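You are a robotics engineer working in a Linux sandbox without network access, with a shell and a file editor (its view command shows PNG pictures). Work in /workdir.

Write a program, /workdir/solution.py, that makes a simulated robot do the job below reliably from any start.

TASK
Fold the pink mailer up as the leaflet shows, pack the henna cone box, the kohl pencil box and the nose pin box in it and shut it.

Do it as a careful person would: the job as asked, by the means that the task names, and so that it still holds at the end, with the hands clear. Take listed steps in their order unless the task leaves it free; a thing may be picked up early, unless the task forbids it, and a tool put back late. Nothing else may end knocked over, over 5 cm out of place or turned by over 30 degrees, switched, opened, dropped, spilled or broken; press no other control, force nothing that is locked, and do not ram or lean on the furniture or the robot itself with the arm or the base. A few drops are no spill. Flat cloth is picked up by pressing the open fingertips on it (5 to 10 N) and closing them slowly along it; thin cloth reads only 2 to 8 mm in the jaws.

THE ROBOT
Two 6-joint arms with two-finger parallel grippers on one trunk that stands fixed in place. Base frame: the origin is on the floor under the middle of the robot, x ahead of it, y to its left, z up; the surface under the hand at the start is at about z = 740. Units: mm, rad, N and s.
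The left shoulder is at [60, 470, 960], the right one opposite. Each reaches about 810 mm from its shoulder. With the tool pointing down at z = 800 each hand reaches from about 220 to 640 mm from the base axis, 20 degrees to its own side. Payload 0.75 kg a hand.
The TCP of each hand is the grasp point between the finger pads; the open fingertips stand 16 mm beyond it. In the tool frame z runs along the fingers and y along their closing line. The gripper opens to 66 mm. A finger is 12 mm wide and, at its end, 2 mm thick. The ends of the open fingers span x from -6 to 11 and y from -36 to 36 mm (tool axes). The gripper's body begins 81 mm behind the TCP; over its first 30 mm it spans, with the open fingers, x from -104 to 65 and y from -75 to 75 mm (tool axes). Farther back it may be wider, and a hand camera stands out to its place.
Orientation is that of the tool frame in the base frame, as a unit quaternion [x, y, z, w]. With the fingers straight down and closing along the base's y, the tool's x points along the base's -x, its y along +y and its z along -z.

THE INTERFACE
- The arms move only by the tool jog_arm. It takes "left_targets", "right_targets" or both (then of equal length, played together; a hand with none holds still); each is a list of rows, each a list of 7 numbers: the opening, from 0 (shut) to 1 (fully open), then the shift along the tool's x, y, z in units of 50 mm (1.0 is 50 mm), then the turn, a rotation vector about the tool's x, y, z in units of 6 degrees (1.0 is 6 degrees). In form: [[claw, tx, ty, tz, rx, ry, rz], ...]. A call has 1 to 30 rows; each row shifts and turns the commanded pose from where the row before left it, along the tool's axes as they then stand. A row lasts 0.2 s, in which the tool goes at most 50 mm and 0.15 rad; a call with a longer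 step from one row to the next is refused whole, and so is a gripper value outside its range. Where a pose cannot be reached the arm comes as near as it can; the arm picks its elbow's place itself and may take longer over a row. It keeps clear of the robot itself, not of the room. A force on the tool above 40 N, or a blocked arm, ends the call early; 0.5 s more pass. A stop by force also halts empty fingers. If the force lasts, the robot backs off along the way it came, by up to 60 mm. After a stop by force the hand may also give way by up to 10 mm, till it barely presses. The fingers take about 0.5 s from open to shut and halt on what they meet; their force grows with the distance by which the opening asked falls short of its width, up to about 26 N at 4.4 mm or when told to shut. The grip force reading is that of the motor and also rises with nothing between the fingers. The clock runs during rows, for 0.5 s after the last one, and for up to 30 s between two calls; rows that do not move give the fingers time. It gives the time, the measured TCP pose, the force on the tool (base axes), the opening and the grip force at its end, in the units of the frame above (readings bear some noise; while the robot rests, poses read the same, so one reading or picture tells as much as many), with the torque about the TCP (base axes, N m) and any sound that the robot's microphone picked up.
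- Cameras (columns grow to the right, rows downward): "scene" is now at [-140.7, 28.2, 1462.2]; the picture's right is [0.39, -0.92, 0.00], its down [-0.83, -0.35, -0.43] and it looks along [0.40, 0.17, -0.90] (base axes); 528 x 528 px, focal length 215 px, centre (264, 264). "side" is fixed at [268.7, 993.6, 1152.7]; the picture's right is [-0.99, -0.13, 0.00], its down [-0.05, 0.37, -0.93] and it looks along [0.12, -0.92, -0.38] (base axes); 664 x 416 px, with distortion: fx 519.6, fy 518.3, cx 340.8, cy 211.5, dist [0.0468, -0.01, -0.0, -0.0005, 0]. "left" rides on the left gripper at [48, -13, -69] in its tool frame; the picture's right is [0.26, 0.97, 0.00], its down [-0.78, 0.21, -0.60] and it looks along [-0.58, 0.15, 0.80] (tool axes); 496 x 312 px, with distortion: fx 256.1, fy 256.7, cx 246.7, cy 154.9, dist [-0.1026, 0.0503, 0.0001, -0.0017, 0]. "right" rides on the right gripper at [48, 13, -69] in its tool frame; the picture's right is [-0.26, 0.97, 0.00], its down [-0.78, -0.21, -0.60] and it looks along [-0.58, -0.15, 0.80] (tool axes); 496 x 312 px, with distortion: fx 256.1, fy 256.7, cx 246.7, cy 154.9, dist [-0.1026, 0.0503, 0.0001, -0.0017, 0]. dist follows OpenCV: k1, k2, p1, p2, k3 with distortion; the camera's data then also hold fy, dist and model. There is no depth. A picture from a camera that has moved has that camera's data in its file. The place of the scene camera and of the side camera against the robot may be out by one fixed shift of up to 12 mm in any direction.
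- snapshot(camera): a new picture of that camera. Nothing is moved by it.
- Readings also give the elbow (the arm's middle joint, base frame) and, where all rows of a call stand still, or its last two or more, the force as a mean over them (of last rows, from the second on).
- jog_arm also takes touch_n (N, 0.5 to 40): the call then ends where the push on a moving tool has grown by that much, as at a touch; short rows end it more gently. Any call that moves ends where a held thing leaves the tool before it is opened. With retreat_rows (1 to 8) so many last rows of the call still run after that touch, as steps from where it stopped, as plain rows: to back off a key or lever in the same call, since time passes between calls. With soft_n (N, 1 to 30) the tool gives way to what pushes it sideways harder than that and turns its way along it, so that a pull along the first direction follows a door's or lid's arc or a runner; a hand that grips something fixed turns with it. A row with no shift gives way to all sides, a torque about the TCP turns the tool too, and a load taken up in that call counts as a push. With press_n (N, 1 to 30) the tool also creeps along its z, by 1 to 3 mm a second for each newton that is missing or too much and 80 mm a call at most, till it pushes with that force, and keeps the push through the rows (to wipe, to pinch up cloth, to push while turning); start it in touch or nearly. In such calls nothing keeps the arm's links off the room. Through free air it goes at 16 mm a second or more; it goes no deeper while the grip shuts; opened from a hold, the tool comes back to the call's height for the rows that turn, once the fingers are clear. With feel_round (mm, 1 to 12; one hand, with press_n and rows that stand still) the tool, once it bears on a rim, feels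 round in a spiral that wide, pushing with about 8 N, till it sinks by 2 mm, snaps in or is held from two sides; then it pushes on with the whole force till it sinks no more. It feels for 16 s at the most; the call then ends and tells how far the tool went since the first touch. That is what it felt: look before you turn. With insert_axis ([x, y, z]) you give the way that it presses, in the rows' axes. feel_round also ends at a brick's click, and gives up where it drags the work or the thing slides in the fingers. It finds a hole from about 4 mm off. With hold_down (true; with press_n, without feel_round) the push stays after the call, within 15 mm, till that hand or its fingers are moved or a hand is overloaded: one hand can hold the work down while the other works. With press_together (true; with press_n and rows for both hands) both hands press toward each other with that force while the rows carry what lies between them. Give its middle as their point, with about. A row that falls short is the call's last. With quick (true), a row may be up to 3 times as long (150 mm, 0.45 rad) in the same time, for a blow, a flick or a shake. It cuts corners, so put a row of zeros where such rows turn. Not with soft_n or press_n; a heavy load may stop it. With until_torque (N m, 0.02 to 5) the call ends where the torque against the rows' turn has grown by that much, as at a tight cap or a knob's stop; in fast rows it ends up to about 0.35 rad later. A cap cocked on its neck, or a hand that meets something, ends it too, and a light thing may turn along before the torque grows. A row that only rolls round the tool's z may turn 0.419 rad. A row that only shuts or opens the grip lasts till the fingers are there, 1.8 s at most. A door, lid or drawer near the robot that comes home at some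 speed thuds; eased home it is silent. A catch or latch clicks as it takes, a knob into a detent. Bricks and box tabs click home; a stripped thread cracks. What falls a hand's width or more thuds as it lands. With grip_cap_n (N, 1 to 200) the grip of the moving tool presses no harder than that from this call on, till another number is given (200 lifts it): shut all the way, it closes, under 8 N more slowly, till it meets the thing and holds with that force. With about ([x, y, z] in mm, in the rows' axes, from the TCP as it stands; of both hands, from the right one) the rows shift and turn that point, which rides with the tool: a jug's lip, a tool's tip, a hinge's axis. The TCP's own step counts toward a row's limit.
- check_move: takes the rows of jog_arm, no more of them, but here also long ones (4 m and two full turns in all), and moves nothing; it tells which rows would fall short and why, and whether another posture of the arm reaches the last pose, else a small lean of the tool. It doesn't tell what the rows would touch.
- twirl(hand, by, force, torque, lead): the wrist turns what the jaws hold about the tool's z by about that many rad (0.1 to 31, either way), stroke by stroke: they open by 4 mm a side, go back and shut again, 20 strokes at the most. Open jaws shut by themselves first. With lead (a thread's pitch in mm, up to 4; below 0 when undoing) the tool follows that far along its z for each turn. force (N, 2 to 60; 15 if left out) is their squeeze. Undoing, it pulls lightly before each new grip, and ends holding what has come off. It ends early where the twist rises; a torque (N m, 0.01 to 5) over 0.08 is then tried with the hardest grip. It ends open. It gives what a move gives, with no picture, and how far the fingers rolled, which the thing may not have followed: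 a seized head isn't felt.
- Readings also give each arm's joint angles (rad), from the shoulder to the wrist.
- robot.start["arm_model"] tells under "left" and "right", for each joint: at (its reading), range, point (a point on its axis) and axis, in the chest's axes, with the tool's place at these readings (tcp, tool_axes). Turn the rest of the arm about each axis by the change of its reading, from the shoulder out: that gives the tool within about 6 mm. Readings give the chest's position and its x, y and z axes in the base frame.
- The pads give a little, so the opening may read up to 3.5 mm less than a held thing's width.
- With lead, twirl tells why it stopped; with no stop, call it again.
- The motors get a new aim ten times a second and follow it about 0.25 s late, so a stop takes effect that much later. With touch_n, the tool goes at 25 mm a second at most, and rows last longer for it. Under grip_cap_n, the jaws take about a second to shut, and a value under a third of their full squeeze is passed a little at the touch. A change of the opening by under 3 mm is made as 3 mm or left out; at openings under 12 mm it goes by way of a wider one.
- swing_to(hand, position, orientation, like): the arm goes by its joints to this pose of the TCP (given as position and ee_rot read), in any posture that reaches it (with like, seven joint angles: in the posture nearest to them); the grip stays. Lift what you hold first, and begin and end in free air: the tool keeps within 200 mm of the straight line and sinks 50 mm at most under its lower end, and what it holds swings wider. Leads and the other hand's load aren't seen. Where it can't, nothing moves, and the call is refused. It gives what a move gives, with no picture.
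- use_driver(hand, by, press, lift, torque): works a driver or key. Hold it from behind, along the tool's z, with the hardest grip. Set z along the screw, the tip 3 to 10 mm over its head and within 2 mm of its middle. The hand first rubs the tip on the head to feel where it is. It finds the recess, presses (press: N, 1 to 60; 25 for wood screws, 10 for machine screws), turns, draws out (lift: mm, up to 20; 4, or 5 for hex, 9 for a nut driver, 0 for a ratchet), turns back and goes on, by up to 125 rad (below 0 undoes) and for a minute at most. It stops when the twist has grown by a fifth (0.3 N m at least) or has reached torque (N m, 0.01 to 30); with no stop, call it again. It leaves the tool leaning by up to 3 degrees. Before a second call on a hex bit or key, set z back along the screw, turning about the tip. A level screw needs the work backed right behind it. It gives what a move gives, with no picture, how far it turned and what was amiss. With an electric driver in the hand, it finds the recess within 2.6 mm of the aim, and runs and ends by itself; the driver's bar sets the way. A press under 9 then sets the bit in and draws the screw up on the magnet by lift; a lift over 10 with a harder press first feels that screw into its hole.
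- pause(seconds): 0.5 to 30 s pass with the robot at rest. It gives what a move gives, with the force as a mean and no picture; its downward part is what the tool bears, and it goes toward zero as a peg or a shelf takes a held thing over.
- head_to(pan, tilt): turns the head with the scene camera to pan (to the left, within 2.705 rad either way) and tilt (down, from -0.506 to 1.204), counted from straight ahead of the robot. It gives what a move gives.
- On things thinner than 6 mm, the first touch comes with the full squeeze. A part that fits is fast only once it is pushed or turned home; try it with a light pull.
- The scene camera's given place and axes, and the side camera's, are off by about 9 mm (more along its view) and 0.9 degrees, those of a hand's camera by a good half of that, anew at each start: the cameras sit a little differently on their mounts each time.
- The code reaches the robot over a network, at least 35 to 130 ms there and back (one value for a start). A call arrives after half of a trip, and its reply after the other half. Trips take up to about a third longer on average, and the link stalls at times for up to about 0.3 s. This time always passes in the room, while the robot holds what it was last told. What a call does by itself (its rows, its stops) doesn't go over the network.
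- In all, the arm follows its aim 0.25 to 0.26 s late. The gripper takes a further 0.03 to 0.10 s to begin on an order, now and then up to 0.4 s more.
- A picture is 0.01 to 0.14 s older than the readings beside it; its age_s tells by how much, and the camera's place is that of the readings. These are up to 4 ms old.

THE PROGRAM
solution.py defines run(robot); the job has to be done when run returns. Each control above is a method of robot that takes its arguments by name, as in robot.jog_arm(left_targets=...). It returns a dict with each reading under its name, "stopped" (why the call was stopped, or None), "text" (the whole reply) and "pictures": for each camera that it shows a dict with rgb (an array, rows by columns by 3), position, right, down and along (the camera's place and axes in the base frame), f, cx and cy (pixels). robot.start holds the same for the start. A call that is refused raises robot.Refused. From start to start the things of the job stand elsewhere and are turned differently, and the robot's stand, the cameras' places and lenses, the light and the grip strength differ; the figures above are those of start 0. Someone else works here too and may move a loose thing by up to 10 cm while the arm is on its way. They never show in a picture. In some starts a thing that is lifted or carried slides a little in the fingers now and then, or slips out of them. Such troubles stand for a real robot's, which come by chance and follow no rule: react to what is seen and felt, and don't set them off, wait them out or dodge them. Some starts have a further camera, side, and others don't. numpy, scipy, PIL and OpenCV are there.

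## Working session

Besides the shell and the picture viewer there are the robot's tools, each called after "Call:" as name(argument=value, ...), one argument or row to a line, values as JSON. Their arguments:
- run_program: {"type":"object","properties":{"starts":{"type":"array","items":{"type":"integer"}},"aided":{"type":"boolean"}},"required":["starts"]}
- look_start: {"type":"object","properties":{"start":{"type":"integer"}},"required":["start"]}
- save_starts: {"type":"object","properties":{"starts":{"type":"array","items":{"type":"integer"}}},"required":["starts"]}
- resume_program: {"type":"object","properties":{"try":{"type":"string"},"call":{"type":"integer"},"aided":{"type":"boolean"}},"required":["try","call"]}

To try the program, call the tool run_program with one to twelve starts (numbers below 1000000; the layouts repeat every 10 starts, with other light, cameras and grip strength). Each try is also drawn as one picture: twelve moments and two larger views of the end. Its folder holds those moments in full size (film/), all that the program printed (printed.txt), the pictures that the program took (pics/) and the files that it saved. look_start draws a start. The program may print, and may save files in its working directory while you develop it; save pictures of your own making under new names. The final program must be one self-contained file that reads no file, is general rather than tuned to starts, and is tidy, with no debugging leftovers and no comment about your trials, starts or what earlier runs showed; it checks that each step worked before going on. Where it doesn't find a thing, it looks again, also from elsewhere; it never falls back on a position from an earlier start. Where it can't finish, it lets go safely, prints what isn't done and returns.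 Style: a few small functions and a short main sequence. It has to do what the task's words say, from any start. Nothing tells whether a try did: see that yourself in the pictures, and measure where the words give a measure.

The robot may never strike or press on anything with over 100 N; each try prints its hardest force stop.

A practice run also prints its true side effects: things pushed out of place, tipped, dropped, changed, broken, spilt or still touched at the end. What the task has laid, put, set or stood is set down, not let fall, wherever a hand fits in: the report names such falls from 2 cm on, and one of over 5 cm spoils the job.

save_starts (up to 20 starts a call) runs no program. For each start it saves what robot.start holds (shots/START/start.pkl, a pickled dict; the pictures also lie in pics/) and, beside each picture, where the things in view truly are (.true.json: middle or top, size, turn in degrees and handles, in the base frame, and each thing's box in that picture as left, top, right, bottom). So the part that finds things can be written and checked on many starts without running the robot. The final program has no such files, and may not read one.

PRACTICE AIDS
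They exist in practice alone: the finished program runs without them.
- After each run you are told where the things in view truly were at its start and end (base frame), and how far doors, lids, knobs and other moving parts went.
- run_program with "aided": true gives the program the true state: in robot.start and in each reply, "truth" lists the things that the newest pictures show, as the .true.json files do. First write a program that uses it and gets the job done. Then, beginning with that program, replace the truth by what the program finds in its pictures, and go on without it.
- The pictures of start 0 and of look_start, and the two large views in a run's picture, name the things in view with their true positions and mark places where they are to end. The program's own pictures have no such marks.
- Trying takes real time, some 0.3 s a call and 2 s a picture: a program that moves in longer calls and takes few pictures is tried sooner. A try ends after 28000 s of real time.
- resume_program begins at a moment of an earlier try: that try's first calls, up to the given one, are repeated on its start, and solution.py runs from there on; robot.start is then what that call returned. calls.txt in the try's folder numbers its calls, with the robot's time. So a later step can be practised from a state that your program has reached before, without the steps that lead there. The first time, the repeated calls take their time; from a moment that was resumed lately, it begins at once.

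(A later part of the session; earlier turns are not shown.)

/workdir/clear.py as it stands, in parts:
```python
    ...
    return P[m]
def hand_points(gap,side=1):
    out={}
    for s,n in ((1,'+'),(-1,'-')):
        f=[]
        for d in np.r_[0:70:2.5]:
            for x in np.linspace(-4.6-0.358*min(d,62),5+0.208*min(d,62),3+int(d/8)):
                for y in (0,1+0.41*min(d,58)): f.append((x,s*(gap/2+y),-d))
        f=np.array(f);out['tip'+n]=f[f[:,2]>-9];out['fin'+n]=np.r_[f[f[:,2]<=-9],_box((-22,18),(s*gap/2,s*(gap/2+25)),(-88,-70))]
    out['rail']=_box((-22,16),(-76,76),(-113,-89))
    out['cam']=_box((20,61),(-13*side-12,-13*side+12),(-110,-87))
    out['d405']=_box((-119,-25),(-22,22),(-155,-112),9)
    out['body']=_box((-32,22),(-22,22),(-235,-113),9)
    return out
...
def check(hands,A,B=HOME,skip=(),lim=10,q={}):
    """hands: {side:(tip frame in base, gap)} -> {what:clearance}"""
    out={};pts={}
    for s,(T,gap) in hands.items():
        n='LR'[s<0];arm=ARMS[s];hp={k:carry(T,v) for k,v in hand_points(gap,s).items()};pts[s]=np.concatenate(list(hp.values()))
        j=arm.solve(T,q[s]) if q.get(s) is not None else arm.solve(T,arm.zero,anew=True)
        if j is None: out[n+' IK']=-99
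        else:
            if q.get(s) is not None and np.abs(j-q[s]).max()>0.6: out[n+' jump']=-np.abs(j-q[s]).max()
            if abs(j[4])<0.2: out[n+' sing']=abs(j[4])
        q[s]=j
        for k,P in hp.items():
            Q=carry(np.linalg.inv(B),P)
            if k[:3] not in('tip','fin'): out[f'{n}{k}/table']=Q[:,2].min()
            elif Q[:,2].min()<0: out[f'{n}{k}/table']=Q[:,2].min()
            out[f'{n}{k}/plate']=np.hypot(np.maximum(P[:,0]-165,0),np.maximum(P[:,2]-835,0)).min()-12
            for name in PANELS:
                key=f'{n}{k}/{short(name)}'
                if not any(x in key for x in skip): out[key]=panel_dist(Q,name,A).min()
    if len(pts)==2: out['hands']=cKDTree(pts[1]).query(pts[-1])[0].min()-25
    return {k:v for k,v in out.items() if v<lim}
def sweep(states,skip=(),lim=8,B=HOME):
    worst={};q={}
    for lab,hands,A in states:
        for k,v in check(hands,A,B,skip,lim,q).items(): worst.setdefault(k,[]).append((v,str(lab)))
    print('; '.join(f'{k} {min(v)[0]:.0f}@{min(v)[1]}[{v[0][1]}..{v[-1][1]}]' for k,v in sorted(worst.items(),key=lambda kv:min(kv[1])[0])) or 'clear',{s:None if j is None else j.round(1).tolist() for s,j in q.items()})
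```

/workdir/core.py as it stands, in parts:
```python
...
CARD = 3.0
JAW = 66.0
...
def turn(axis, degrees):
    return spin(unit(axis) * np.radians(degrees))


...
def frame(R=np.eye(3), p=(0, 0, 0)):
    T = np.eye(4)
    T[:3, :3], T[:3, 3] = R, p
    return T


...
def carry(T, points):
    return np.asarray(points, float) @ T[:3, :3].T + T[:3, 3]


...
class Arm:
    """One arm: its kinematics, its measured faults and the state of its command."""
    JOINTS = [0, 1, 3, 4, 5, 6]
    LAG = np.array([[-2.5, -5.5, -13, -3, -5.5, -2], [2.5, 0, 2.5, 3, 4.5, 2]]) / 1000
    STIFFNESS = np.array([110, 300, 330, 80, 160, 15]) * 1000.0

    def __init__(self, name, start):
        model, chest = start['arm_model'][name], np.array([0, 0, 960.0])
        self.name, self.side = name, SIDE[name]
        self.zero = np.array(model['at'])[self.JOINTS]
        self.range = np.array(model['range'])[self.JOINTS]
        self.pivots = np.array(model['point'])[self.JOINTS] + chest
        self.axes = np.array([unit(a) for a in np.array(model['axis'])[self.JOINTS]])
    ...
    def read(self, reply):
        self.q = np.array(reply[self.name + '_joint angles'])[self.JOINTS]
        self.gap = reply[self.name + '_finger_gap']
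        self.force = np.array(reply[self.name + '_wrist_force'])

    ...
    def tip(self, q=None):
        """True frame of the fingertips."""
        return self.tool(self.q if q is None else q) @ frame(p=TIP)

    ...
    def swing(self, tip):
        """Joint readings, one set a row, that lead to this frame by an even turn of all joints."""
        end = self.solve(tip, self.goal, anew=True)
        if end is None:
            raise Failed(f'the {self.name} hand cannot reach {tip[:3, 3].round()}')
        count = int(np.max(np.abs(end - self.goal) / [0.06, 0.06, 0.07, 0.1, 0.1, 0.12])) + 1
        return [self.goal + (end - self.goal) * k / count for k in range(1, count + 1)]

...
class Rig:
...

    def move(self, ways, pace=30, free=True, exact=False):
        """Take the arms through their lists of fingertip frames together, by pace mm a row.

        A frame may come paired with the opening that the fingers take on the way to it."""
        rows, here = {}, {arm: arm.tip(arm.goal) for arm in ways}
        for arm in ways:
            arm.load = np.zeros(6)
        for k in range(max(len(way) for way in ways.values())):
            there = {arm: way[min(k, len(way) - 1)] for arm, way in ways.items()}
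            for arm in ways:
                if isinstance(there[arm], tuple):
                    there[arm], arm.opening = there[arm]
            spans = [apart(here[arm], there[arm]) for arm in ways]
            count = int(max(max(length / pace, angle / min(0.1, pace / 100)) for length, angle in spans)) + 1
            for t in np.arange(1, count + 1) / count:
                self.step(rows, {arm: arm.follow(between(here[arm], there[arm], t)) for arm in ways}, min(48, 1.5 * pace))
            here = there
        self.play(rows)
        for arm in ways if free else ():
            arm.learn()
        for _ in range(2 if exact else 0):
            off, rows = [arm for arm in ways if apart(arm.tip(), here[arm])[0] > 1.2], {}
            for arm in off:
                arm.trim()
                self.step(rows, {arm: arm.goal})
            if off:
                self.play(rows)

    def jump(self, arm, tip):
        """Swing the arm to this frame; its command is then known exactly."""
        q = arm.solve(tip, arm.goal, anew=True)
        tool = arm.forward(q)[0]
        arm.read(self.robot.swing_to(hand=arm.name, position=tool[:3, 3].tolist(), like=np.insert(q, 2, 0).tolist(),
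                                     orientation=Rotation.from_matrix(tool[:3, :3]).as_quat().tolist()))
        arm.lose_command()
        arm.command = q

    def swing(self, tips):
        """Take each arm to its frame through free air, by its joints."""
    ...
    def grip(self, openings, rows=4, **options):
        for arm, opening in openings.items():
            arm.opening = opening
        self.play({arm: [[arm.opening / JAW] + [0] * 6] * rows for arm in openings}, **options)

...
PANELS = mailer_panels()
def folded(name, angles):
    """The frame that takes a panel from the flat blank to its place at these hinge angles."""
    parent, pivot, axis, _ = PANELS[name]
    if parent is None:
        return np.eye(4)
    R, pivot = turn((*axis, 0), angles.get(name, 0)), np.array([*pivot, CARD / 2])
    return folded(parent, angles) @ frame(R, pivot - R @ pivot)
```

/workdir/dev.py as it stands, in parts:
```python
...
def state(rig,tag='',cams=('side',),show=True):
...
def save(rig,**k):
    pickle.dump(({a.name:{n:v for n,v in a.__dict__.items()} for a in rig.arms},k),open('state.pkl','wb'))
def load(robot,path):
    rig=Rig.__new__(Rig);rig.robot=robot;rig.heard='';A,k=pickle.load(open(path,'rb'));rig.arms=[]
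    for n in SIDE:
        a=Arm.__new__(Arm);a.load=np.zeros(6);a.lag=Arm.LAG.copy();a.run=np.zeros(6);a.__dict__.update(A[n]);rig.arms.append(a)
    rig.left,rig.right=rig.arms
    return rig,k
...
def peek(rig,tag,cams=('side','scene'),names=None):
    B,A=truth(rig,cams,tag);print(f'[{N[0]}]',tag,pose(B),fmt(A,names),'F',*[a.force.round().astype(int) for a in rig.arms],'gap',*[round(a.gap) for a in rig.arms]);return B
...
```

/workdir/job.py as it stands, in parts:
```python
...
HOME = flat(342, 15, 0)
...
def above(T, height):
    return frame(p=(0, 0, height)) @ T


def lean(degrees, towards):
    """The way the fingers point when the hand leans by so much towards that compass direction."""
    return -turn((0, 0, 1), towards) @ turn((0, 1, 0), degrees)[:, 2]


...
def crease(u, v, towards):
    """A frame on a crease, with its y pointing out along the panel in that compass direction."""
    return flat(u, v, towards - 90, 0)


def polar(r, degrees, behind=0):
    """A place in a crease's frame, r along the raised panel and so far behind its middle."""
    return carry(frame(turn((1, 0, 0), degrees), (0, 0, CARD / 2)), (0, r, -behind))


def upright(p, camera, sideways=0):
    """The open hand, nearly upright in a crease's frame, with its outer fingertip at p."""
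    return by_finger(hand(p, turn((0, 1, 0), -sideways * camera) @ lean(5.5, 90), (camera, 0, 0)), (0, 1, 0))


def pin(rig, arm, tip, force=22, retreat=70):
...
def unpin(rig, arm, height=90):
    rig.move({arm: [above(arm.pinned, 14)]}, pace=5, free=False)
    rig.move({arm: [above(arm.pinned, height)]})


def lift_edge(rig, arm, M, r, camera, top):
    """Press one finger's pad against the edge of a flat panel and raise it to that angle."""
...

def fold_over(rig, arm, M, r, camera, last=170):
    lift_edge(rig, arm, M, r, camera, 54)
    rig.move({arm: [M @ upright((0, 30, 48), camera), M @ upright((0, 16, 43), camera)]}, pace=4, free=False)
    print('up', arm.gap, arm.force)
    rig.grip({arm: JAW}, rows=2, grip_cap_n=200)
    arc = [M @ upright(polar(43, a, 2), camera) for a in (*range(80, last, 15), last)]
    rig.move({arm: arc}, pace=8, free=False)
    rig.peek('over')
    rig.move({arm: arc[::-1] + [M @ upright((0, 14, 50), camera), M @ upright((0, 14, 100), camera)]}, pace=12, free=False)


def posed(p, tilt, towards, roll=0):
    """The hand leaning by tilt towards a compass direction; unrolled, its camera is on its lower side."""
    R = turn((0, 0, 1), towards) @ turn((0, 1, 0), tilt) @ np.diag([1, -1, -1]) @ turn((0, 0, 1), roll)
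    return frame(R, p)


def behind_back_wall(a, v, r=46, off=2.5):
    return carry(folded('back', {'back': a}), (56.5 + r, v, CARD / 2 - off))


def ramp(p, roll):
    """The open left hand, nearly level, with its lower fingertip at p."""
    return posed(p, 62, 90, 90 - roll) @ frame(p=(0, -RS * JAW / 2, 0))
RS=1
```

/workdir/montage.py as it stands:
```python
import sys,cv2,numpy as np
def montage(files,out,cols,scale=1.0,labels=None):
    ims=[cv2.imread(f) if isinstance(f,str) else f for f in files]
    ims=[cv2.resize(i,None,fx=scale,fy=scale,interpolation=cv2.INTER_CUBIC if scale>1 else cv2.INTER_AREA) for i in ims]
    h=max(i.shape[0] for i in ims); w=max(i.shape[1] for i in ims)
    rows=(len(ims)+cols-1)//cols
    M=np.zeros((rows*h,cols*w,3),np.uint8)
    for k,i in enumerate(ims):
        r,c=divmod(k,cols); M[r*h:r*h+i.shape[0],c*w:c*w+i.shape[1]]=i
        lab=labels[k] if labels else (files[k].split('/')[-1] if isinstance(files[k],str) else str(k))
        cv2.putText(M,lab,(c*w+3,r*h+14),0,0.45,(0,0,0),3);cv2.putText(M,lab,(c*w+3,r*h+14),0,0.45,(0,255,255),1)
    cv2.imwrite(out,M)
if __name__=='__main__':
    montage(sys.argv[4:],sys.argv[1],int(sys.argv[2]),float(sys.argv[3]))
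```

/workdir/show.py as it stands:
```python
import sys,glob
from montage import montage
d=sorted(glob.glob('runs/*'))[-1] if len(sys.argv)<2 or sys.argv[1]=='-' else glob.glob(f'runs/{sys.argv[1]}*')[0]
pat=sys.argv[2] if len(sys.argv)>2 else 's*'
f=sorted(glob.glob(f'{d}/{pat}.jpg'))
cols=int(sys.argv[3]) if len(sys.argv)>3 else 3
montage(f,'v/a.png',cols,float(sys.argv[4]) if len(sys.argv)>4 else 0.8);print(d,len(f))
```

```bash
cd /workdir && python3 - <<'E'
s=open('job.py').read()
s=s.replace("posed(p, 62, 90, 90 - roll) @ frame(p=(0, -RS * JAW / 2, 0))\nRS=1","posed(p, 62, 90, roll - 90) @ frame(p=(0, -JAW / 2, 0))")
open('job.py','w').write(s)
s=open('clear.py').read()
s+='''
def best(make,grid,A,skip=(),n=4,B=HOME,cap=25):
    res=[]
    for g in itertools.product(*grid):
        c=check(make(*g),A,B,skip,cap,{});k=min(c,key=c.get) if c else '';res.append((round(min(c.values(),default=cap),1),g,k))
    res.sort(key=lambda r:-r[0]);return ' | '.join(f'{r[0]} {r[1]} {r[2]}' for r in res[:n])
'''
s=s.replace("for name in PANELS:\n                key","for name in PANELS:\n                if np.linalg.norm(Q.mean(0)-carry(folded(name,A),(*np.mean(PANELS[name][3],0),0)))>210: continue\n                key")
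s=s.replace("def hand_points(","import functools\n@functools.cache\ndef hand_points(")
open('clear.py','w').write(s)
E
cat > t1.py <<'E'
from clear import *
H=HOME
SK=('Rtip+/bas','Rtip-/bas','Rfin+/bas','Rfin-/bas','Rtip+/fr','Rtip-/fr','Rfin+/fr','Rfin-/fr')
for P in (posed((-42,-46,4),35,-115,180),posed((-42,-46,4),30,-125,180),posed((-42,-46,4),35,-115,0)):
  st=[(f'v{v}',{1:(H@ramp((102,v,2),0),66),-1:(H@P,66)},{('back ear',1):35}) for v in (160,120,85)]
  st+=[(a,{1:(H@ramp(behind_back_wall(a,82),0.68*a),66),-1:(H@P,66)},{'back':a,('back ear',1):np.interp(a,(0,20,70),(30,30,7))}) for a in (5,20,40,60,80,100,110,118)]
  sweep(st,skip=SK)
for a in (60,75,90,120,150,168):
  print(a,best(lambda t,az,roll:{1:(H@posed(behind_back_wall(a,75,off=4),t,az,roll),0)},((62,50,35,15),(40,55,70),(-90,-45,0,45,90)),{'back':a,'front':50},skip=('tip','fin')))
E
time python3 t1.py
```

```text
Ltip+/back 0@100[v85..118]; Lfin+/back 0@100[v85..118]; Lfin+/Lbe 0@100[v85..118]; Lfin+/Lw 0@60[40..80]; Rrail/Rw 0@118[118..118]; R sing 0@100[v160..118]; Ltip+/Lbe 1@v85[v85..118]; Lfin+/lid 5@60[20..80]; Lrail/Lw 5@110[100..118]; Lrail/table 6@v120[v160..5]; Ltip+/lid 8@60[40..60] {1: [0.6, 0.6, 2.1, 1.9, 0.9, -2.5], -1: [1.0, 0.6, 2.0, 2.5, 0.1, 0.6]}
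Ltip+/back 0@100[v85..118]; Lfin+/back 0@100[v85..118]; Lfin+/Lbe 0@100[v85..118]; Lfin+/Lw 0@60[40..80]; R sing 0@100[v160..118]; Ltip+/Lbe 1@v85[v85..118]; Rrail/Rw 1@118[118..118]; Rd405/plate 1@100[v160..118]; Lfin+/lid 5@60[20..80]; Lrail/Lw 5@110[100..118]; Lrail/table 6@v120[v160..5]; Ltip+/lid 8@60[40..60] {1: [0.6, 0.6, 2.1, 1.9, 0.9, -2.5], -1: [1.1, 0.6, 1.9, -0.7, 0.1, -2.4]}
Ltip+/back 0@100[v85..118]; Lfin+/back 0@100[v85..118]; Lfin+/Lbe 0@100[v85..118]; Lfin+/Lw 0@60[40..80]; Rd405/lid 0@118[110..118]; Rd405/flap 0@118[110..118]; Rrail/Rw 0@118[118..118]; R sing 0@v160[v160..118]; Ltip+/Lbe 1@v85[v85..118]; Lfin+/lid 5@60[20..80]; Lrail/Lw 5@110[100..118]; Lrail/table 6@v120[v160..5]; Ltip+/lid 8@60[40..60] {1: [0.6, 0.6, 2.1, 1.9, 0.9, -2.5], -1: [1.0, 0.6, 2.0, 2.2, 0.1, -2.3]}
60 0.0 (62, 55, -90) Lrail/Lw | 0.0 (62, 55, -45) Lrail/Lw | 0.0 (62, 55, 0) Lrail/Lw | 0.0 (62, 55, 90) Lrail/Lw
75 14.0 (62, 40, 45) Ld405/Lw | 8.2 (62, 40, 0) Ld405/flap | 7.7 (62, 55, 0) Ld405/Lw | 4.1 (62, 70, 0) Lrail/Lw
90 25 (62, 40, 0)  | 22.2 (62, 40, -90) Lrail/table | 21.2 (62, 40, 90) Lrail/Lw | 17.2 (62, 55, 0) Lrail/Lw
120 25 (62, 40, -45)  | 25 (62, 40, 0)  | 25 (62, 55, -45)  | 25 (62, 55, 0) 
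150 25 (50, 40, -90)  | 25 (50, 40, -45)  | 25 (50, 40, 0)  | 25 (50, 40, 90) 
168 25 (35, 40, -90)  | 25 (35, 40, -45)  | 25 (35, 40, 0)  | 25 (35, 40, 45) 
real	0m8.609s
user	0m8.589s
sys	0m0.091s
```

```bash
cd /workdir && cat > t1.py <<'E'
from clear import *
H=HOME
SK=('Rtip+/bas','Rtip-/bas','Rfin+/bas','Rfin-/bas','Rtip+/fr','Rtip-/fr','Rfin+/fr','Rfin-/fr')
print(best(lambda u,v,t,az,roll:{-1:(H@posed((u,v,4),t,az,roll),66)},((-48,-55),(-20,-50,-80),(20,30,38),(-80,-95,-110),(180,0)),{'back':116},skip=SK,n=6))
for a in (57,65,75):
  print(a,best(lambda t,az,roll,v:{1:(H@posed(behind_back_wall(a,v,r=50,off=4),t,az,roll),0)},((68,62),(45,60,70,80,90),(-90,-45,0,45,90),(86,)),{'back':a,'front':50},skip=('tip','fin'),n=6))
E
time python3 t1.py
```

```text
7.6 (-55, -50, 38, -110, 180) Rrail/Rw | 1.6 (-55, -80, 38, -95, 180) Rrail/Rw | 0.9 (-48, -80, 38, -95, 180) Rrail/Rw | 0.8 (-48, -80, 38, -110, 180) Rtip+/Ro | 0.8 (-55, -80, 38, -110, 180) Rtip+/Ro | 0.2 (-48, -50, 38, -110, 180) R sing
57 21.8 (62, 90, -45, 86) Lrail/Lw | 16.9 (68, 90, 0, 86) Lcam/Li | 15.9 (62, 90, -90, 86) Lrail/table | 15.9 (62, 90, 90, 86) Lrail/table | 14.8 (68, 80, 0, 86) Lrail/Lw | 14.3 (68, 80, -45, 86) Lrail/table
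65 18.5 (68, 90, 0, 86) Lcam/Li | 18.1 (68, 90, -45, 86) Lrail/table | 18.0 (68, 45, 0, 86) Ld405/Lw | 18.0 (62, 90, -45, 86) Lrail/Lw | 16.9 (68, 80, 0, 86) Lrail/Lw | 16.8 (68, 80, -45, 86) Lrail/Lw
75 24.8 (68, 45, 0, 86) Lcam/table | 21.6 (68, 60, 0, 86) Lrail/Lw | 21.4 (68, 90, 0, 86) Lrail/Lw | 20.1 (68, 70, 0, 86) Lrail/Lw | 20.0 (68, 80, 0, 86) Lrail/Lw | 19.6 (68, 90, -45, 86) Lrail/Lw
real	0m6.286s
user	0m6.269s
sys	0m0.109s
```

```bash
cd /workdir && python3 - <<'E'
s=open('job.py').read()
a=s.index("def fold_over(");b=s.index("def posed(")
s=s[:a]+'''def stand_up(rig, arm, M, r, camera):
    lift_edge(rig, arm, M, r, camera, 54)
    rig.move({arm: [M @ upright((0, 30, 48), camera), M @ upright((0, 16, 43), camera)]}, pace=4, free=False)
    print('up', arm.gap, arm.force)
    rig.grip({arm: JAW}, rows=2, grip_cap_n=200)


def fold_over(rig, arm, M, camera, first, last, back=0):
    def at(a, r=43):
        return M @ upright(polar(r, a, 2), camera, 5.5 + back * np.clip((a - 90) / 60, 0, 1))
    arc = [at(a) for a in (*range(first, last, 15), last)]
    rig.move({arm: arc}, pace=8, free=False)
    rig.peek('over')
    rest = 0.57 * last - 15
    rig.move({arm: [at(a) for a in (*range(last, int(rest), -15), rest)] + [at(rest, 75), above(at(rest, 75), 40)]}, pace=12, free=False)


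'''+s[b:]
s=s.replace("def upright(p, camera, sideways=0):","def upright(p, camera, tilt=5.5):").replace("turn((0, 1, 0), -sideways * camera) @ lean(5.5, 90)","lean(tilt, 90)")
s+='''

def raise_back(rig, B):
    L = rig.left
    M = B @ crease(84, 94.9, 90)
    lift_edge(rig, L, M, 52.8, -1, 39)
    rig.grip({L: JAW}, rows=2, grip_cap_n=200)
    rig.move({L: [M @ upright((0, 70, 50), -1)]})
    rig.peek('ear')
    rig.swing({L: B @ ramp((102, 175, 50), 0)})
    rig.move({L: [B @ ramp((102, 165, 8), 0)]})
    rig.move({L: [B @ ramp((102, 160, 3), 0)]}, pace=3, exact=True)
    print(L.tip()[:3, 3] - (B @ ramp((102, 160, 3), 0))[:3, 3], L.force)
    rig.move({L: [B @ ramp((102, 100, 3), 0), B @ ramp((102, 82, 5), 0)]}, pace=6, free=False)
    rig.peek('under')
    arc = [B @ ramp(behind_back_wall(a, 82), 0.68 * a) for a in range(10, 111, 10)]
    rig.move({L: arc[:5]}, pace=8, free=False)
    rig.peek('half')
    rig.move({L: arc[5:]}, pace=8, free=False)
    rig.peek('up')
    rig.move({L: arc[:3:-1] + [B @ ramp(behind_back_wall(45, 100), 30), B @ ramp(behind_back_wall(45, 190) + (0, 0, 30), 30)]}, pace=12, free=False)


def overfold_back(rig, B):
    L = rig.left
    def at(a, v=84):
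        tilt, towards = np.interp(a, (90, 168), (62, 35)), np.interp(a, (60, 90), (90, 50))
        return B @ posed(behind_back_wall(a, v, 48, 4), tilt, towards, -45)
    rig.grip({L: 0}, rows=1)
    rig.move({L: [at(42, 180), at(42, 100), at(50)]}, pace=12, free=False)
    rig.peek('behind')
    arc = [at(a) for a in range(60, 171, 10)]
    rig.move({L: arc[:6]}, pace=8, free=False)
    rig.peek('mid')
    rig.move({L: arc[6:]}, pace=8, free=False)
    rig.peek('over')
    rig.move({L: arc[:0:-1] + [at(70, 190), above(at(70, 190), 100)]}, pace=10, free=False)
'''
open('job.py','w').write(s)
E
cat > solution.py <<'E'
import sys; sys.path.insert(0,'/workdir')
from dev import *
from job import *
def run(robot):
    rig,k=load(robot,'/workdir/runs/025_start16/state.pkl');L,R=rig.arms;B,D=k['B'],k['D']
    try:
        pin(rig,R,B@posed((-50,-45,3),35,-95,180))
        B=D@rig.peek('pinned')
        raise_back(rig,B)
        B=D@rig.peek('back')
    finally: save(rig,B=B,D=D)
E
```

```text
(no output)
```

Call:
resume_program(
  try="025_start16",
  call=51,
  aided=true,
)

```text
start 16: the program ran to its end; ended at 171 s after 37 calls; force stops 0; side effects: eid box is still touched; eid box front is still touched; picture: runs/027_start16/film.png
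truly, at the start (base frame, mm): pink mailer middle [330.0, 42.0, 741.0], turned -94.0 degrees; henna cone box middle [614.0, 385.0, 749.0], turned -178.0 degrees; pink mailer inside top [334.0, 42.0, 743.0], turned -94.0 degrees; kohl pencil box middle [559.0, -178.0, 748.0], turned -93.0 degrees; nose pin box middle [668.0, -114.0, 749.0], turned 90.0 degrees; pink mailer left outer wall middle [339.0, 172.0, 741.0], turned to -0.0 degrees (shut 90.0, open 0.0); pink mailer left wall top middle [341.0, 207.0, 741.0], turned to 0.0 degrees (shut 90.0, open 0.0); pink mailer left front ear middle [252.0, 168.0, 741.0], turned to -0.0 degrees (shut 90.0, open 0.0); pink mailer left inner wall middle [343.0, 241.0, 741.0], turned to 0.0 degrees (shut 90.0, open 0.0); pink mailer left back ear middle [424.0, 157.0, 741.0], turned to 0.0 degrees (shut 90.0, open 0.0); pink mailer front wall middle [243.0, 48.0, 741.0], turned to -0.0 degrees (shut 90.0, open 0.0); pink mailer right outer wall middle [322.0, -87.0, 741.0], turned to -0.0 degrees (shut 90.0, open 0.0); pink mailer right front ear middle [236.0, -72.0, 741.0], turned to -0.0 degrees (shut 90.0, open 0.0); pink mailer right wall top middle [320.0, -122.0, 741.0], turned to 0.0 degrees (shut 90.0, open 0.0); pink mailer right inner wall middle [317.0, -156.0, 741.0], turned to 0.0 degrees (shut 90.0, open 0.0); pink mailer back wall middle [418.0, 37.0, 741.0], turned to -0.0 degrees (shut 90.0, open 0.0)
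truly, at the end (base frame, mm): pink mailer middle [351.0, 15.0, 741.0], turned -92.0 degrees; henna cone box middle [614.0, 385.0, 749.0], turned -178.0 degrees; pink mailer inside top [355.0, 15.0, 743.0], turned -92.0 degrees; kohl pencil box middle [272.0, -388.0, 748.0], turned 90.0 degrees; nose pin box middle [668.0, -114.0, 749.0], turned 90.0 degrees; pink mailer front wall middle [264.0, 19.0, 741.0], turned to -0.0 degrees (shut 90.0, open 0.0); pink mailer right front ear middle [260.0, -101.0, 742.0], turned to 0.0 degrees (shut 90.0, open 0.0); pink mailer right outer wall middle [346.0, -114.0, 742.0], turned to 0.1 degrees (shut 90.0, open 0.0); pink mailer left back ear middle [428.0, 130.0, 769.0], turned to 25.3 degrees (shut 90.0, open 0.0); pink mailer left lid wing middle [501.0, 120.0, 819.0], turned to 0.0 degrees (shut 90.0, open 0.0); pink mailer left inner wall middle [359.0, 214.0, 742.0], turned to -0.0 degrees (shut 90.0, open 0.0); pink mailer right wall top middle [345.0, -149.0, 742.0], turned to -0.0 degrees (shut 90.0, open 0.0); pink mailer left wall top middle [358.0, 180.0, 742.0], turned to 0.0 degrees (shut 90.0, open 0.0); pink mailer left outer wall middle [356.0, 145.0, 742.0], turned to 0.0 degrees (shut 90.0, open 0.0); pink mailer back wall middle [432.0, 12.0, 762.0], turned to 41.0 degrees (shut 90.0, open 0.0); pink mailer right back ear middle [426.0, -107.0, 761.0], turned to 0.0 degrees (shut 90.0, open 0.0)
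truly, parts that move: pink mailer left outer wall turns from 90 (shut) to 0 (open) degrees: -0 at the start, -0 to 0.1 on the way, 0 at the end; pink mailer left wall top turns from 90 (shut) to 0 (open) degrees: 0 at the start, 0 to 0 on the way, 0 at the end; pink mailer left front ear turns from 90 (shut) to 0 (open) degrees: -0 at the start, -0 to -0 on the way, 0 at the end; pink mailer left inner wall turns from 90 (shut) to 0 (open) degrees: 0 at the start, 0 to 0 on the way, -0 at the end; pink mailer left back ear turns from 90 (shut) to 0 (open) degrees: 0 at the start, 0 to 56.1 on the way, 25.3 at the end; pink mailer front wall turns from 90 (shut) to 0 (open) degrees: -0 at the start, -0 to 0.9 on the way, -0 at the end; pink mailer right outer wall turns from 90 (shut) to 0 (open) degrees: -0 at the start, -0 to 0.1 on the way, 0.1 at the end; pink mailer right front ear turns from 90 (shut) to 0 (open) degrees: -0 at the start, -0 to -0 on the way, 0 at the end
pin [ 1.9  4.5 22. ] [-0.6 -2.1  2.4]
[1] pinned [350.6  16.6  -1.3]  F [ 4 -2  0] [ 2  4 22] gap 66 66
edge 1 39.1
[2] ear [352.4  15.   -2.6] Lbe=24 F [ 4 -4 -1] [ 0 -1 25] gap 66 66
[ 0.4 -0.7  0.3] [ 4.6 -0.9 -2.4]
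[3] under [352.6  14.9  -2.7] Lbe=29 back=3 F [-6 11  5] [-1 -1 24] gap 66 66
[4] half [351.   16.   -1.8] Lbe=32 front=1 back=32 F [10  1 -7] [-3 -4 28] gap 66 66
[5] up [351.1  16.   -1.8] Lbe=37 back=93 F [6 8 0] [-2 -4 23] gap 66 66
[6] back [351.3  15.4  -2.2] Lbe=25 back=41 F [ 3 -2 -3] [ 1 -1 23] gap 66 66
```

```bash
cd /workdir && python3 show.py - 's*' 3 0.8
```

```text
runs/027_start16 6
```

View /workdir/v/a.png

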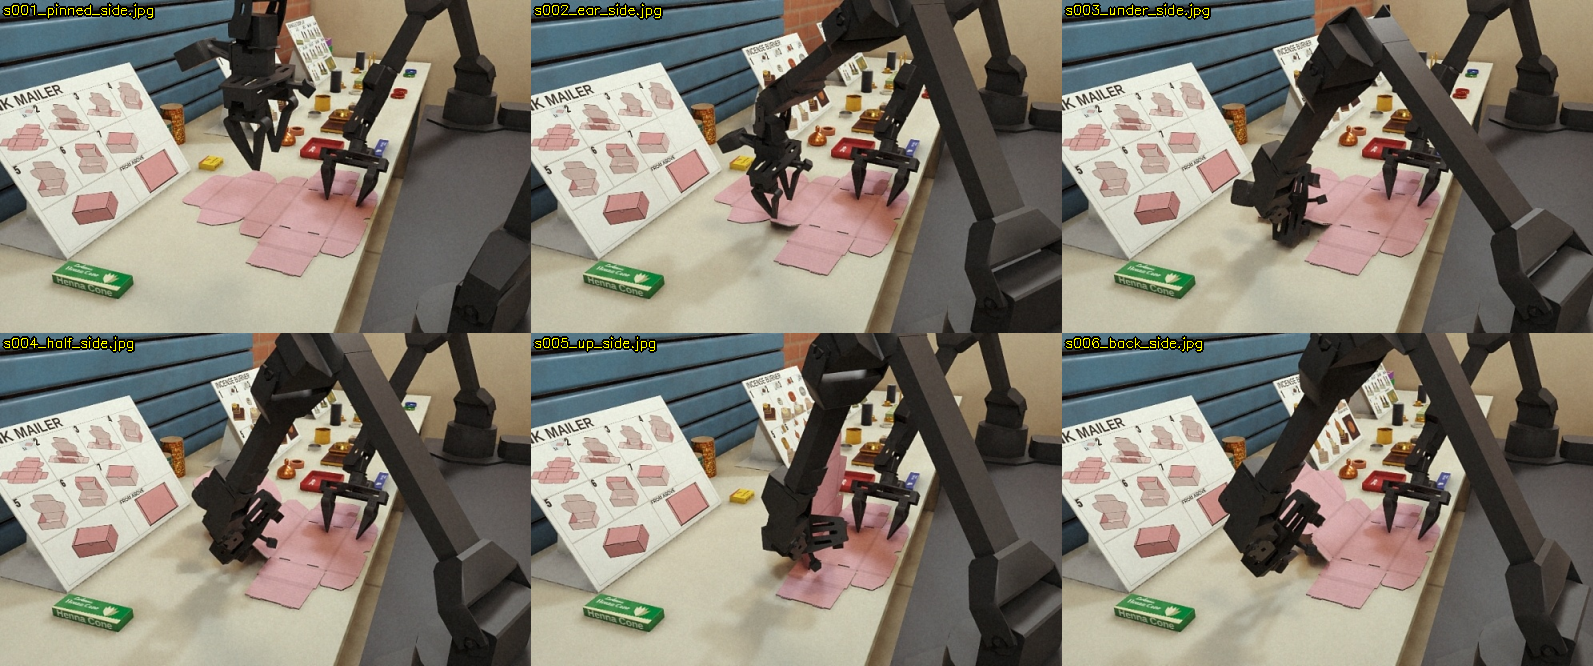

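```bash
cd /workdir && cat > lg.py <<'E'
from dev import *
import sys,glob
d=sorted(glob.glob('runs/*'))[-1] if sys.argv[1]=='-' else glob.glob(f'runs/{sys.argv[1]}*')[0]
rig,k=load(None,d+'/state.pkl');B=k['B'];name=sys.argv[2];a=getattr(rig,name);f=float(sys.argv[3])
for n,cmd,q,goal,sense,F,M,J in [l for l in pickle.load(open(d+'/log.pkl','rb')) if l[0]==name][int(sys.argv[4]):]:
    p=lambda q:carry(np.linalg.inv(B)@a.tip(q),(0,f,0))
    print(p(goal),p(q)-p(goal),F,((q-goal)*1000).round().astype(int))
E
python3 lg.py - left 33 -8
```

```text
[ 98.7 167.8   8. ] [ 0.3 -0.1  0.9] [-4.   0.9  1.7] [ 2 -6  7  7 -7 -3]
[ 98.7 162.8   3. ] [2.  1.2 0.2] [-4.6  3.3  5.9] [-3 -1  1  6 -4 -4]
[ 98.7 162.8   3. ] [ 2.  -0.3  0.2] [-3.7  2.8  4.2] [-1  3 -7  0  1  1]
[ 98.7 162.8   3. ] [ 0.6 -0.8  0.3] [ 4.6 -0.9 -2.4] [ 1  1 -4 -2  1 -1]
[99.9 84.8  5. ] [ 3.6  7.6 -1.9] [-5.7 10.9  5.4] [-15   0   5  -6  -3   3]
[85.9 84.6 35.1] [ 5.7 12.  -8.8] [ 9.7  1.4 -7.4] [-21  10   8   4 -16   0]
[41.1 83.9 45.6] [12.2 12.5 -2.4] [6.1 8.4 0.3] [-30   2   5  19 -10  -4]
[ 87.1 192.6  62.3] [-1.1  1.   0.4] [ 2.7 -1.5 -3.2] [-1 -6  5 -4 -3  0]
```

```bash
cd /workdir && cat > t1.py <<'E'
from clear import *
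H=HOME
SK=('Rtip+/bas','Rtip-/bas','Rfin+/bas','Rfin-/bas','Rtip+/fr','Rtip-/fr','Rfin+/fr','Rfin-/fr','Ltip+/back')
P=posed((-50,-45,4),35,-95,180)
def path(K,n=4):
    K=np.array(K,float);return [K[i]+(K[i+1]-K[i])*t/n for i in range(len(K)-1) for t in range(n)]+[K[-1]]
def hb(a,t,az,roll,v=84,r=48): return H@posed(behind_back_wall(a,v,r,2),t,az,roll)@frame(p=(0,-33,0))
for K in ([(60,62,90,-50),(90,62,75,-15),(110,58,45,0),(115,45,25,0),(135,30,10,0),(170,15,0,0)],
          [(60,62,90,-50),(90,62,70,-25),(110,55,40,-10),(115,45,15,0),(135,30,0,0),(170,15,0,0)],
          [(60,62,90,-50),(90,62,70,-25),(110,55,50,-20),(115,45,40,-30),(135,35,40,-40),(170,25,40,-45)]):
  sweep([('%d/%d'%(k[0],k[2]),{1:(hb(*k),66),**({-1:(H@P,66)} if k[0]<=115 else {})},{'back':k[0],('back ear',1):10*(k[0]<110)}) for k in path(K)],skip=SK,lim=10)
E
time python3 t1.py
```

```text
Lfin+/back 0@60/90[60/90..170/0]; Lfin+/Lbe 0@60/90[60/90..111/40]; Lfin+/Lw 0@60/90[60/90..100/60]; Rrail/Rw 0@110/45[105/52..115/25]; Ltip+/Lbe 1@60/90[60/90..125/17]; Rrail/lid 1@115/25[105/52..115/25]; Ltip-/Lbe 2@170/0[130/13..170/0]; Lfin+/lid 5@75/82[60/90..135/10]; Ltip+/lid 6@67/86[60/90..152/5]; Ltip+/base 8@170/0[170/0..170/0]; Ltip-/Lo 8@170/0[170/0..170/0]; Lfin-/Lbe 8@135/10[130/13..161/2]; Lrail/Lw 9@82/78[75/82..82/78]; Ltip+/Lw 9@75/82[60/90..95/67]; Rfin+/lid 10@115/25[115/25..115/25]; Rfin+/Rw 10@115/25[115/25..115/25] {1: [0.8, 0.7, 1.5, 0.2, 1.1, -2.5], -1: [1.0, 0.6, 2.0, 1.5, 0.3, 1.2]}
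Lfin+/back 0@60/90[60/90..170/0]; Lfin+/Lbe 0@60/90[60/90..110/40]; Lfin+/Lw 0@60/90[60/90..95/62]; Rrail/Rw 0@110/40[105/47..115/15]; Ltip+/Lbe 1@60/90[60/90..113/21]; Rrail/lid 1@115/15[105/47..115/15]; Ltip-/Lbe 2@170/0[115/15..170/0]; Lfin-/Lw 4@105/47[100/55..110/40]; Lfin+/lid 5@67/85[60/90..135/0]; Ltip+/lid 6@60/90[60/90..152/0]; Lfin-/Lbe 7@120/11[115/15..130/3]; Lrail/Lw 7@82/75[75/80..90/70]; Ltip+/base 8@170/0[170/0..170/0]; Ltip-/Lo 8@170/0[170/0..170/0]; Ltip+/Lw 9@67/85[60/90..82/75]; Rfin+/lid 10@115/15[115/15..115/15]; Rfin+/Rw 10@115/15[115/15..115/15] {1: [0.8, 0.7, 1.5, 0.2, 1.1, -2.5], -1: [1.0, 0.6, 2.0, 1.5, 0.3, 1.2]}
Lfin+/back 0@60/90[60/90..170/40]; Lfin+/Lbe 0@60/90[60/90..170/40]; Lfin+/Lw 0@60/90[60/90..95/65]; Lfin-/Lw 0@110/50[100/60..161/40]; Rrail/Rw 0@110/50[105/55..115/40]; Ltip-/Lw 0@152/40[143/40..170/40]; Ltip+/Lbe 1@60/90[60/90..170/40]; Rrail/lid 1@115/40[105/55..115/40]; Ltip-/lid 3@161/40[143/40..161/40]; Lfin+/lid 5@67/85[60/90..105/55]; Ltip+/lid 6@60/90[60/90..110/50]; Lfin-/lid 6@152/40[135/40..152/40]; Ltip+/base 7@170/40[170/40..170/40]; Lrail/Lw 7@82/75[75/80..90/70]; Ltip+/Lw 9@67/85[60/90..82/75]; Rfin+/lid 10@115/40[115/40..115/40]; Rfin+/Rw 10@115/40[115/40..115/40] {1: [0.8, 0.7, 1.6, 0.5, 1.0, -1.2], -1: [1.0, 0.6, 2.0, 1.5, 0.3, 1.2]}
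real	0m3.225s
user	0m3.107s
sys	0m0.132s
```

```bash
cd /workdir && python3 - <<'E'
s=open('core.py').read()
s=s.replace("def move(self, ways, pace=30, free=True, exact=False):","def move(self, ways, pace=30, free=True, exact=False, loaded=False):")
s=s.replace("""        for arm in ways:
            arm.load = np.zeros(6)
        for k in range(max(len(way)""","""        for arm in () if loaded else ways:
            arm.load = np.zeros(6)
        for k in range(max(len(way)""")
s=s.replace('''    def jump(self''','''    def push(self, arm, way, pace=8, stride=2, settle=0):
        """Move against springy card, making up on the way for what the joints give under its load."""
        for part in [way[k:k + stride] for k in range(0, len(way), stride)] + [way[-1:]] * settle:
            self.move({arm: part}, pace, free=False, loaded=True)
            arm.load = np.clip(arm.load + arm.goal - arm.q, -arm.GIVE, arm.GIVE)

    def jump(self''')
s=s.replace("    STIFFNESS = np","    GIVE = np.array([60, 30, 25, 45, 35, 60]) / 1000\n    STIFFNESS = np")
open('core.py','w').write(s)
s=open('job.py').read()
a=s.index("def behind_back_wall(")
s=s[:a]+'''def path(keys, steps):
    """Rows of numbers, with so many more filled in between each and the next."""
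    keys = np.array(keys, float)
    return [a + (b - a) * k / steps for a, b in zip(keys, keys[1:]) for k in range(steps)] + [keys[-1]]


def behind_back(a, tilt, towards, roll, v=80):
    """The open left hand with one fingertip behind the back wall, which stands at angle a."""
    p = carry(folded('back', {'back': a}), (56.5 + 48, v, -0.5))
    return posed(p, tilt, towards, roll) @ frame(p=(0, -JAW / 2, 0))


def base_pin(B):
    return B @ posed((-42, -45, 3), 35, -95, 180)


def side_pin(B):
    return B @ posed((-10, -158, 3), 35, -90, 180)


def fold_back(rig, B):
    L, R = rig.arms
    M = B @ crease(84, 94.9, 90)
    lift_edge(rig, L, M, 52.8, -1, 27)
    rig.grip({L: JAW}, rows=2, grip_cap_n=200)
    rig.move({L: [M @ upright((0, 70, 50), -1)]})
    rig.peek('ear')
    under = [B @ frame(p=(0, 0, w)) @ behind_back(0, 62, 90, -90, v) for v, w in ((175, 50), (165, 8), (160, 3), (130, 3), (105, 3), (80, 5))]
    rig.swing({L: under[0]})
    rig.move({L: under[1:2]})
    rig.move({L: under[2:3]}, pace=3, exact=True)
    rig.push(L, under[3:], pace=6, stride=1)
    rig.peek('under')
    arc = [B @ behind_back(*key) for key in path([(0, 62, 90, -90), (30, 62, 90, -70), (60, 62, 90, -50), (90, 62, 75, -15),
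                                                  (112, 52, 35, 0), (140, 28, 10, 0), (172, 15, 0, 0)], 3)]
    rig.push(L, arc[1:10])
    rig.peek('up')
    rig.move({L: arc[8:3:-1]}, pace=10, free=False)
    unpin(rig, R, 40)
    pin(rig, R, side_pin(B), retreat=40)
    rig.peek('repin')
    rig.push(L, arc[5:13])
    rig.peek('mid')
    rig.push(L, arc[13:], settle=1)
    rig.peek('over')
    rig.move({L: arc[:7:-1] + [B @ behind_back(75, 62, 82, -32, 200)]}, pace=10, free=False)
'''
open('job.py','w').write(s)
E
cat > solution.py <<'E'
import sys; sys.path.insert(0,'/workdir')
from dev import *
from job import *
def run(robot):
    rig,k=load(robot,'/workdir/runs/025_start16/state.pkl');L,R=rig.arms;B,D=k['B'],k['D']
    try:
        pin(rig,R,base_pin(B))
        B=D@rig.peek('pinned')
        fold_back(rig,B)
        B=D@rig.peek('back')
    finally: save(rig,B=B,D=D)
E
```

```text
(no output)
```

Call:
resume_program(
  try="025_start16",
  call=51,
  aided=true,
)

```text
start 16: the program ran to its end; ended at 207 s after 63 calls; force stops 0; side effects: eid box right side is still touched; eid box right inner is still touched; picture: runs/028_start16/film.png
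truly, at the start (base frame, mm): pink mailer middle [330.0, 42.0, 741.0], turned -94.0 degrees; henna cone box middle [614.0, 385.0, 749.0], turned -178.0 degrees; pink mailer inside top [334.0, 42.0, 743.0], turned -94.0 degrees; kohl pencil box middle [559.0, -178.0, 748.0], turned -93.0 degrees; nose pin box middle [668.0, -114.0, 749.0], turned 90.0 degrees; pink mailer left outer wall middle [339.0, 172.0, 741.0], turned to -0.0 degrees (shut 90.0, open 0.0); pink mailer left wall top middle [341.0, 207.0, 741.0], turned to 0.0 degrees (shut 90.0, open 0.0); pink mailer left front ear middle [252.0, 168.0, 741.0], turned to -0.0 degrees (shut 90.0, open 0.0); pink mailer left inner wall middle [343.0, 241.0, 741.0], turned to 0.0 degrees (shut 90.0, open 0.0); pink mailer left back ear middle [424.0, 157.0, 741.0], turned to 0.0 degrees (shut 90.0, open 0.0); pink mailer front wall middle [243.0, 48.0, 741.0], turned to -0.0 degrees (shut 90.0, open 0.0); pink mailer right outer wall middle [322.0, -87.0, 741.0], turned to -0.0 degrees (shut 90.0, open 0.0); pink mailer right front ear middle [236.0, -72.0, 741.0], turned to -0.0 degrees (shut 90.0, open 0.0); pink mailer right wall top middle [320.0, -122.0, 741.0], turned to 0.0 degrees (shut 90.0, open 0.0); pink mailer right inner wall middle [317.0, -156.0, 741.0], turned to 0.0 degrees (shut 90.0, open 0.0); pink mailer back wall middle [418.0, 37.0, 741.0], turned to -0.0 degrees (shut 90.0, open 0.0)
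truly, at the end (base frame, mm): pink mailer middle [325.0, 18.0, 742.0], turned -83.0 degrees; henna cone box middle [614.0, 385.0, 749.0], turned -178.0 degrees; pink mailer inside top [329.0, 19.0, 743.0], turned -83.0 degrees; kohl pencil box middle [272.0, -388.0, 748.0], turned 90.0 degrees; nose pin box middle [668.0, -114.0, 749.0], turned 90.0 degrees; pink mailer right wall top middle [346.0, -145.0, 741.0], turned to 0.3 degrees (shut 90.0, open 0.0); pink mailer right inner wall middle [350.0, -179.0, 741.0], turned to -0.2 degrees (shut 90.0, open 0.0); pink mailer right outer wall middle [341.0, -111.0, 741.0], turned to -0.0 degrees (shut 90.0, open 0.0); pink mailer left back ear middle [382.0, 146.0, 767.0], turned to -14.8 degrees (shut 90.0, open 0.0); pink mailer right front ear middle [254.0, -112.0, 742.0], turned to 1.4 degrees (shut 90.0, open 0.0); pink mailer left lid wing middle [408.0, 140.0, 852.0], turned to 1.5 degrees (shut 90.0, open 0.0); pink mailer right back ear middle [407.0, -92.0, 770.0], turned to -0.8 degrees (shut 90.0, open 0.0); pink mailer left inner wall middle [299.0, 216.0, 742.0], turned to 0.1 degrees (shut 90.0, open 0.0); pink mailer left wall top middle [304.0, 182.0, 742.0], turned to 0.1 degrees (shut 90.0, open 0.0); pink mailer left outer wall middle [308.0, 147.0, 742.0], turned to -0.0 degrees (shut 90.0, open 0.0); pink mailer right lid wing middle [437.0, -79.0, 852.0], turned to 0.0 degrees (shut 90.0, open 0.0)
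truly, parts that move: pink mailer left outer wall turns from 90 (shut) to 0 (open) degrees: -0 at the start, -0 to 0.2 on the way, -0 at the end; pink mailer left wall top turns from 90 (shut) to 0 (open) degrees: 0 at the start, 0 to 0.1 on the way, 0.1 at the end; pink mailer left front ear turns from 90 (shut) to 0 (open) degrees: -0 at the start, -0 to -0 on the way, 0 at the end; pink mailer left inner wall turns from 90 (shut) to 0 (open) degrees: 0 at the start, 0 to 0.1 on the way, 0.1 at the end; pink mailer left back ear turns from 90 (shut) to 0 (open) degrees: 0 at the start, -43.4 to 32.7 on the way, -14.8 at the end; pink mailer front wall turns from 90 (shut) to 0 (open) degrees: -0 at the start, -0 to 1.8 on the way, -0 at the end; pink mailer right outer wall turns from 90 (shut) to 0 (open) degrees: -0 at the start, -0.1 to 2.5 on the way, -0 at the end; pink mailer right front ear turns from 90 (shut) to 0 (open) degrees: -0 at the start, -0 to 2.4 on the way, 1.4 at the end
pin [ 2.5  7.  21.5] [-1.8 -2.   2. ]
[1] pinned [350.4  16.   -1.3]  F [ 4 -4  1] [ 2  7 22] gap 66 66
edge 1 35.0
[2] ear [352.4  14.   -2.7] Lbe=10 F [ 4 -3 -2] [ 0  0 25] gap 66 66
[3] under [353.   13.9  -3.1] Lbe=27 back=4 F [-5 15 10] [-1 -2 24] gap 66 66
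[4] up [347.8  17.   -0.1] Lbe=13 Rfe=1 Ro=1 back=83 Rbe=-1 F [ 0 -1  4] [-2 -3 21] gap 66 66
pin [ 3.4  2.1 18.5] [-1.2 -0.5  2.8]
[5] repin [345.4  14.3   0.5] Lbe=15 Rfe=1 back=40 Rbe=-1 F [-2  2  2] [ 3  2 18] gap 66 66
[6] mid [331.7  17.3   5. ] Lbe=10 Ro=2 Lw=-1 Rbe=-2 Rfe=2 back=83 F [-1  5  3] [ 1  1 22] gap 66 66
[7] over [324.9  18.1   7.2] Lbe=-43 Rbe=-2 Rfe=1 Lw=-1 back=134 F [3 5 7] [ 1  2 22] gap 66 66
[8] back [324.6  18.3   7.3] Lbe=-15 Rfe=1 Lw=2 Rbe=-1 F [ 4 -1 -4] [ 2  1 22] gap 66 66
```

```bash
cd /workdir && python3 - <<'E'
s=open('job.py').read()
a=s.index("def behind_back(")
s=s[:a]+'''def on_back(a, v, r=48, off=2):
    """A place so far behind the middle of the back wall, which stands at angle a."""
    return carry(folded('back', {'back': a}), (56.5 + r, v, CARD / 2 - off))


def ramp(p, roll):
    """The open left hand, nearly level, with its lower fingertip at p."""
    return posed(p, 62, 90, roll - 90) @ frame(p=(0, -JAW / 2, 0))


def astride_back(a, v=78, r=47):
    return folded('back', {'back': a - 90}) @ posed((56.5, v, CARD / 2 + r), 62, 90)


def base_pin(B):
    return B @ posed((-46, -45, 3), 35, -95, 180)


def side_pin(B):
    return B @ posed((-10, -158, 3), 35, -90, 180)


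def press_back(a, off=3):
    return posed(on_back(a, -25, 46, off), np.interp(a, (100, 170), (35, 15)), -30, 0)


def fold_back(rig, B):
    L, R = rig.arms
    M = B @ crease(84, 94.9, 90)
    lift_edge(rig, L, M, 52.8, -1, 27)
    rig.grip({L: JAW}, rows=2, grip_cap_n=200)
    rig.move({L: [M @ upright((0, 70, 50), -1)]})
    rig.peek('ear')
    under = [B @ ramp((104, v, w), 0) for v, w in ((175, 50), (165, 8), (160, 2.5), (130, 2.5), (105, 2.5), (92, 6), (80, 10))]
    rig.swing({L: under[0]})
    rig.move({L: under[1:2]})
    rig.move({L: under[2:3]}, pace=3, exact=True)
    rig.push(L, under[3:], pace=6, stride=1)
    rig.peek('under')
    rig.push(L, [B @ ramp(on_back(a, 78, 50), a) for a in (20, 30, 40, 50)] + [B @ astride_back(96)])
    rig.peek('up')
    rig.grip({L: 0}, rows=4)
    rig.push(L, [B @ astride_back(96)], settle=1)
    rig.peek('gripped')
    rig.move({L: [B @ astride_back(98, r=43)]}, pace=3, free=False, loaded=True)
    unpin(rig, R, 30)
    rig.move({R: [(B @ posed((-30, -220, 100), 35, -95, 180), 0)]})
    rig.peek('unpinned')
    rig.move({L: [B @ astride_back(a, r=44) for a in (110, 120, 130)]}, pace=6, free=False, loaded=True)
    rig.peek('over')
    rig.swing({R: above(B @ frame(p=(30, -170, 0)) @ press_back(100), 70)})
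    rig.move({R: [above(B @ frame(p=(30, 0, 0)) @ press_back(110), 20), B @ press_back(120)]})
    rig.move({R: [B @ press_back(136)]}, pace=5, free=False)
    rig.peek('both')
    rig.grip({L: 16}, rows=2)
    rig.move({L: [B @ astride_back(130, 190, 60)]}, pace=15, free=False)
    rig.peek('handed')
    rig.push(R, [B @ press_back(a) for a in (145, 155, 165, 171)], settle=1)
    rig.peek('flat')
    rig.move({R: [B @ press_back(a) for a in (155, 140, 125, 110, 95, 75)]}, pace=8, free=False)
'''
open('job.py','w').write(s)
E
cat > t1.py <<'E'
from clear import *
H=HOME
sweep([(a,{1:(H@astride_back(a),3),**({-1:(base_pin(H),66)} if a<100 else {})},{'back':a}) for a in (96,99,110,120,130,136)],skip=('Ltip','Lfin+/back','Lfin-/back','Rtip'))
sweep([(a,{1:(H@astride_back(130),3),-1:(H@press_back(a),0)},{'back':130}) for a in (120,130)],skip=('L','Rtip'))
sweep([(a,{-1:(H@press_back(a),0)},{'back':max(a,89)}) for a in (75,95,110,130,150,171)],skip=('L','Rtip'))
E
python3 t1.py
```

```text
L IK -99@110[110..110]; Lrail/table -1@136[136..136]; Lfin+/Lbe 0@110[96..136]; Lfin+/Lw 0@110[96..136]; Lfin-/Lbe 0@110[96..136]; Lfin-/Lw 0@110[96..136]; Lrail/Lo 0@136[130..136]; Lrail/Li 0@136[130..136]; Lrail/Lt 0@136[130..136]; Lfin+/lid 0@130[96..136]; Lfin-/lid 0@130[96..136]; Rfin+/base 3@96[96..99]; Rfin-/front 3@96[96..99]; Lcam/Li 4@136[136..136]; Lcam/table 7@136[136..136]; Lrail/Lw 8@120[96..136] {1: [0.7, 0.7, 2.2, 2.6, 1.1, 2.4], -1: [0.9, 0.6, 1.9, 1.5, 0.3, 1.2]}
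Rfin+/back 6@130[130..130]; Rfin+/lid 7@130[130..130]; Rfin-/back 8@130[130..130] {1: [0.7, 0.7, 2.2, 2.5, 1.0, 2.5], -1: [0.8, 1.0, 0.9, 0.5, 1.4, -1.9]}
R IK -99@75[75..95]; Rrail/Rw 0@95[75..95]; Rd405/flap 0@75[75..95]; Rfin+/back 0@95[95..130]; Rfin+/lid 0@95[95..130]; Rfin-/back 2@95[95..130]; Rfin-/lid 3@95[95..110]; Rd405/lid 6@75[75..75] {-1: [0.9, 0.9, 1.1, 0.3, 1.2, -1.8]}
```

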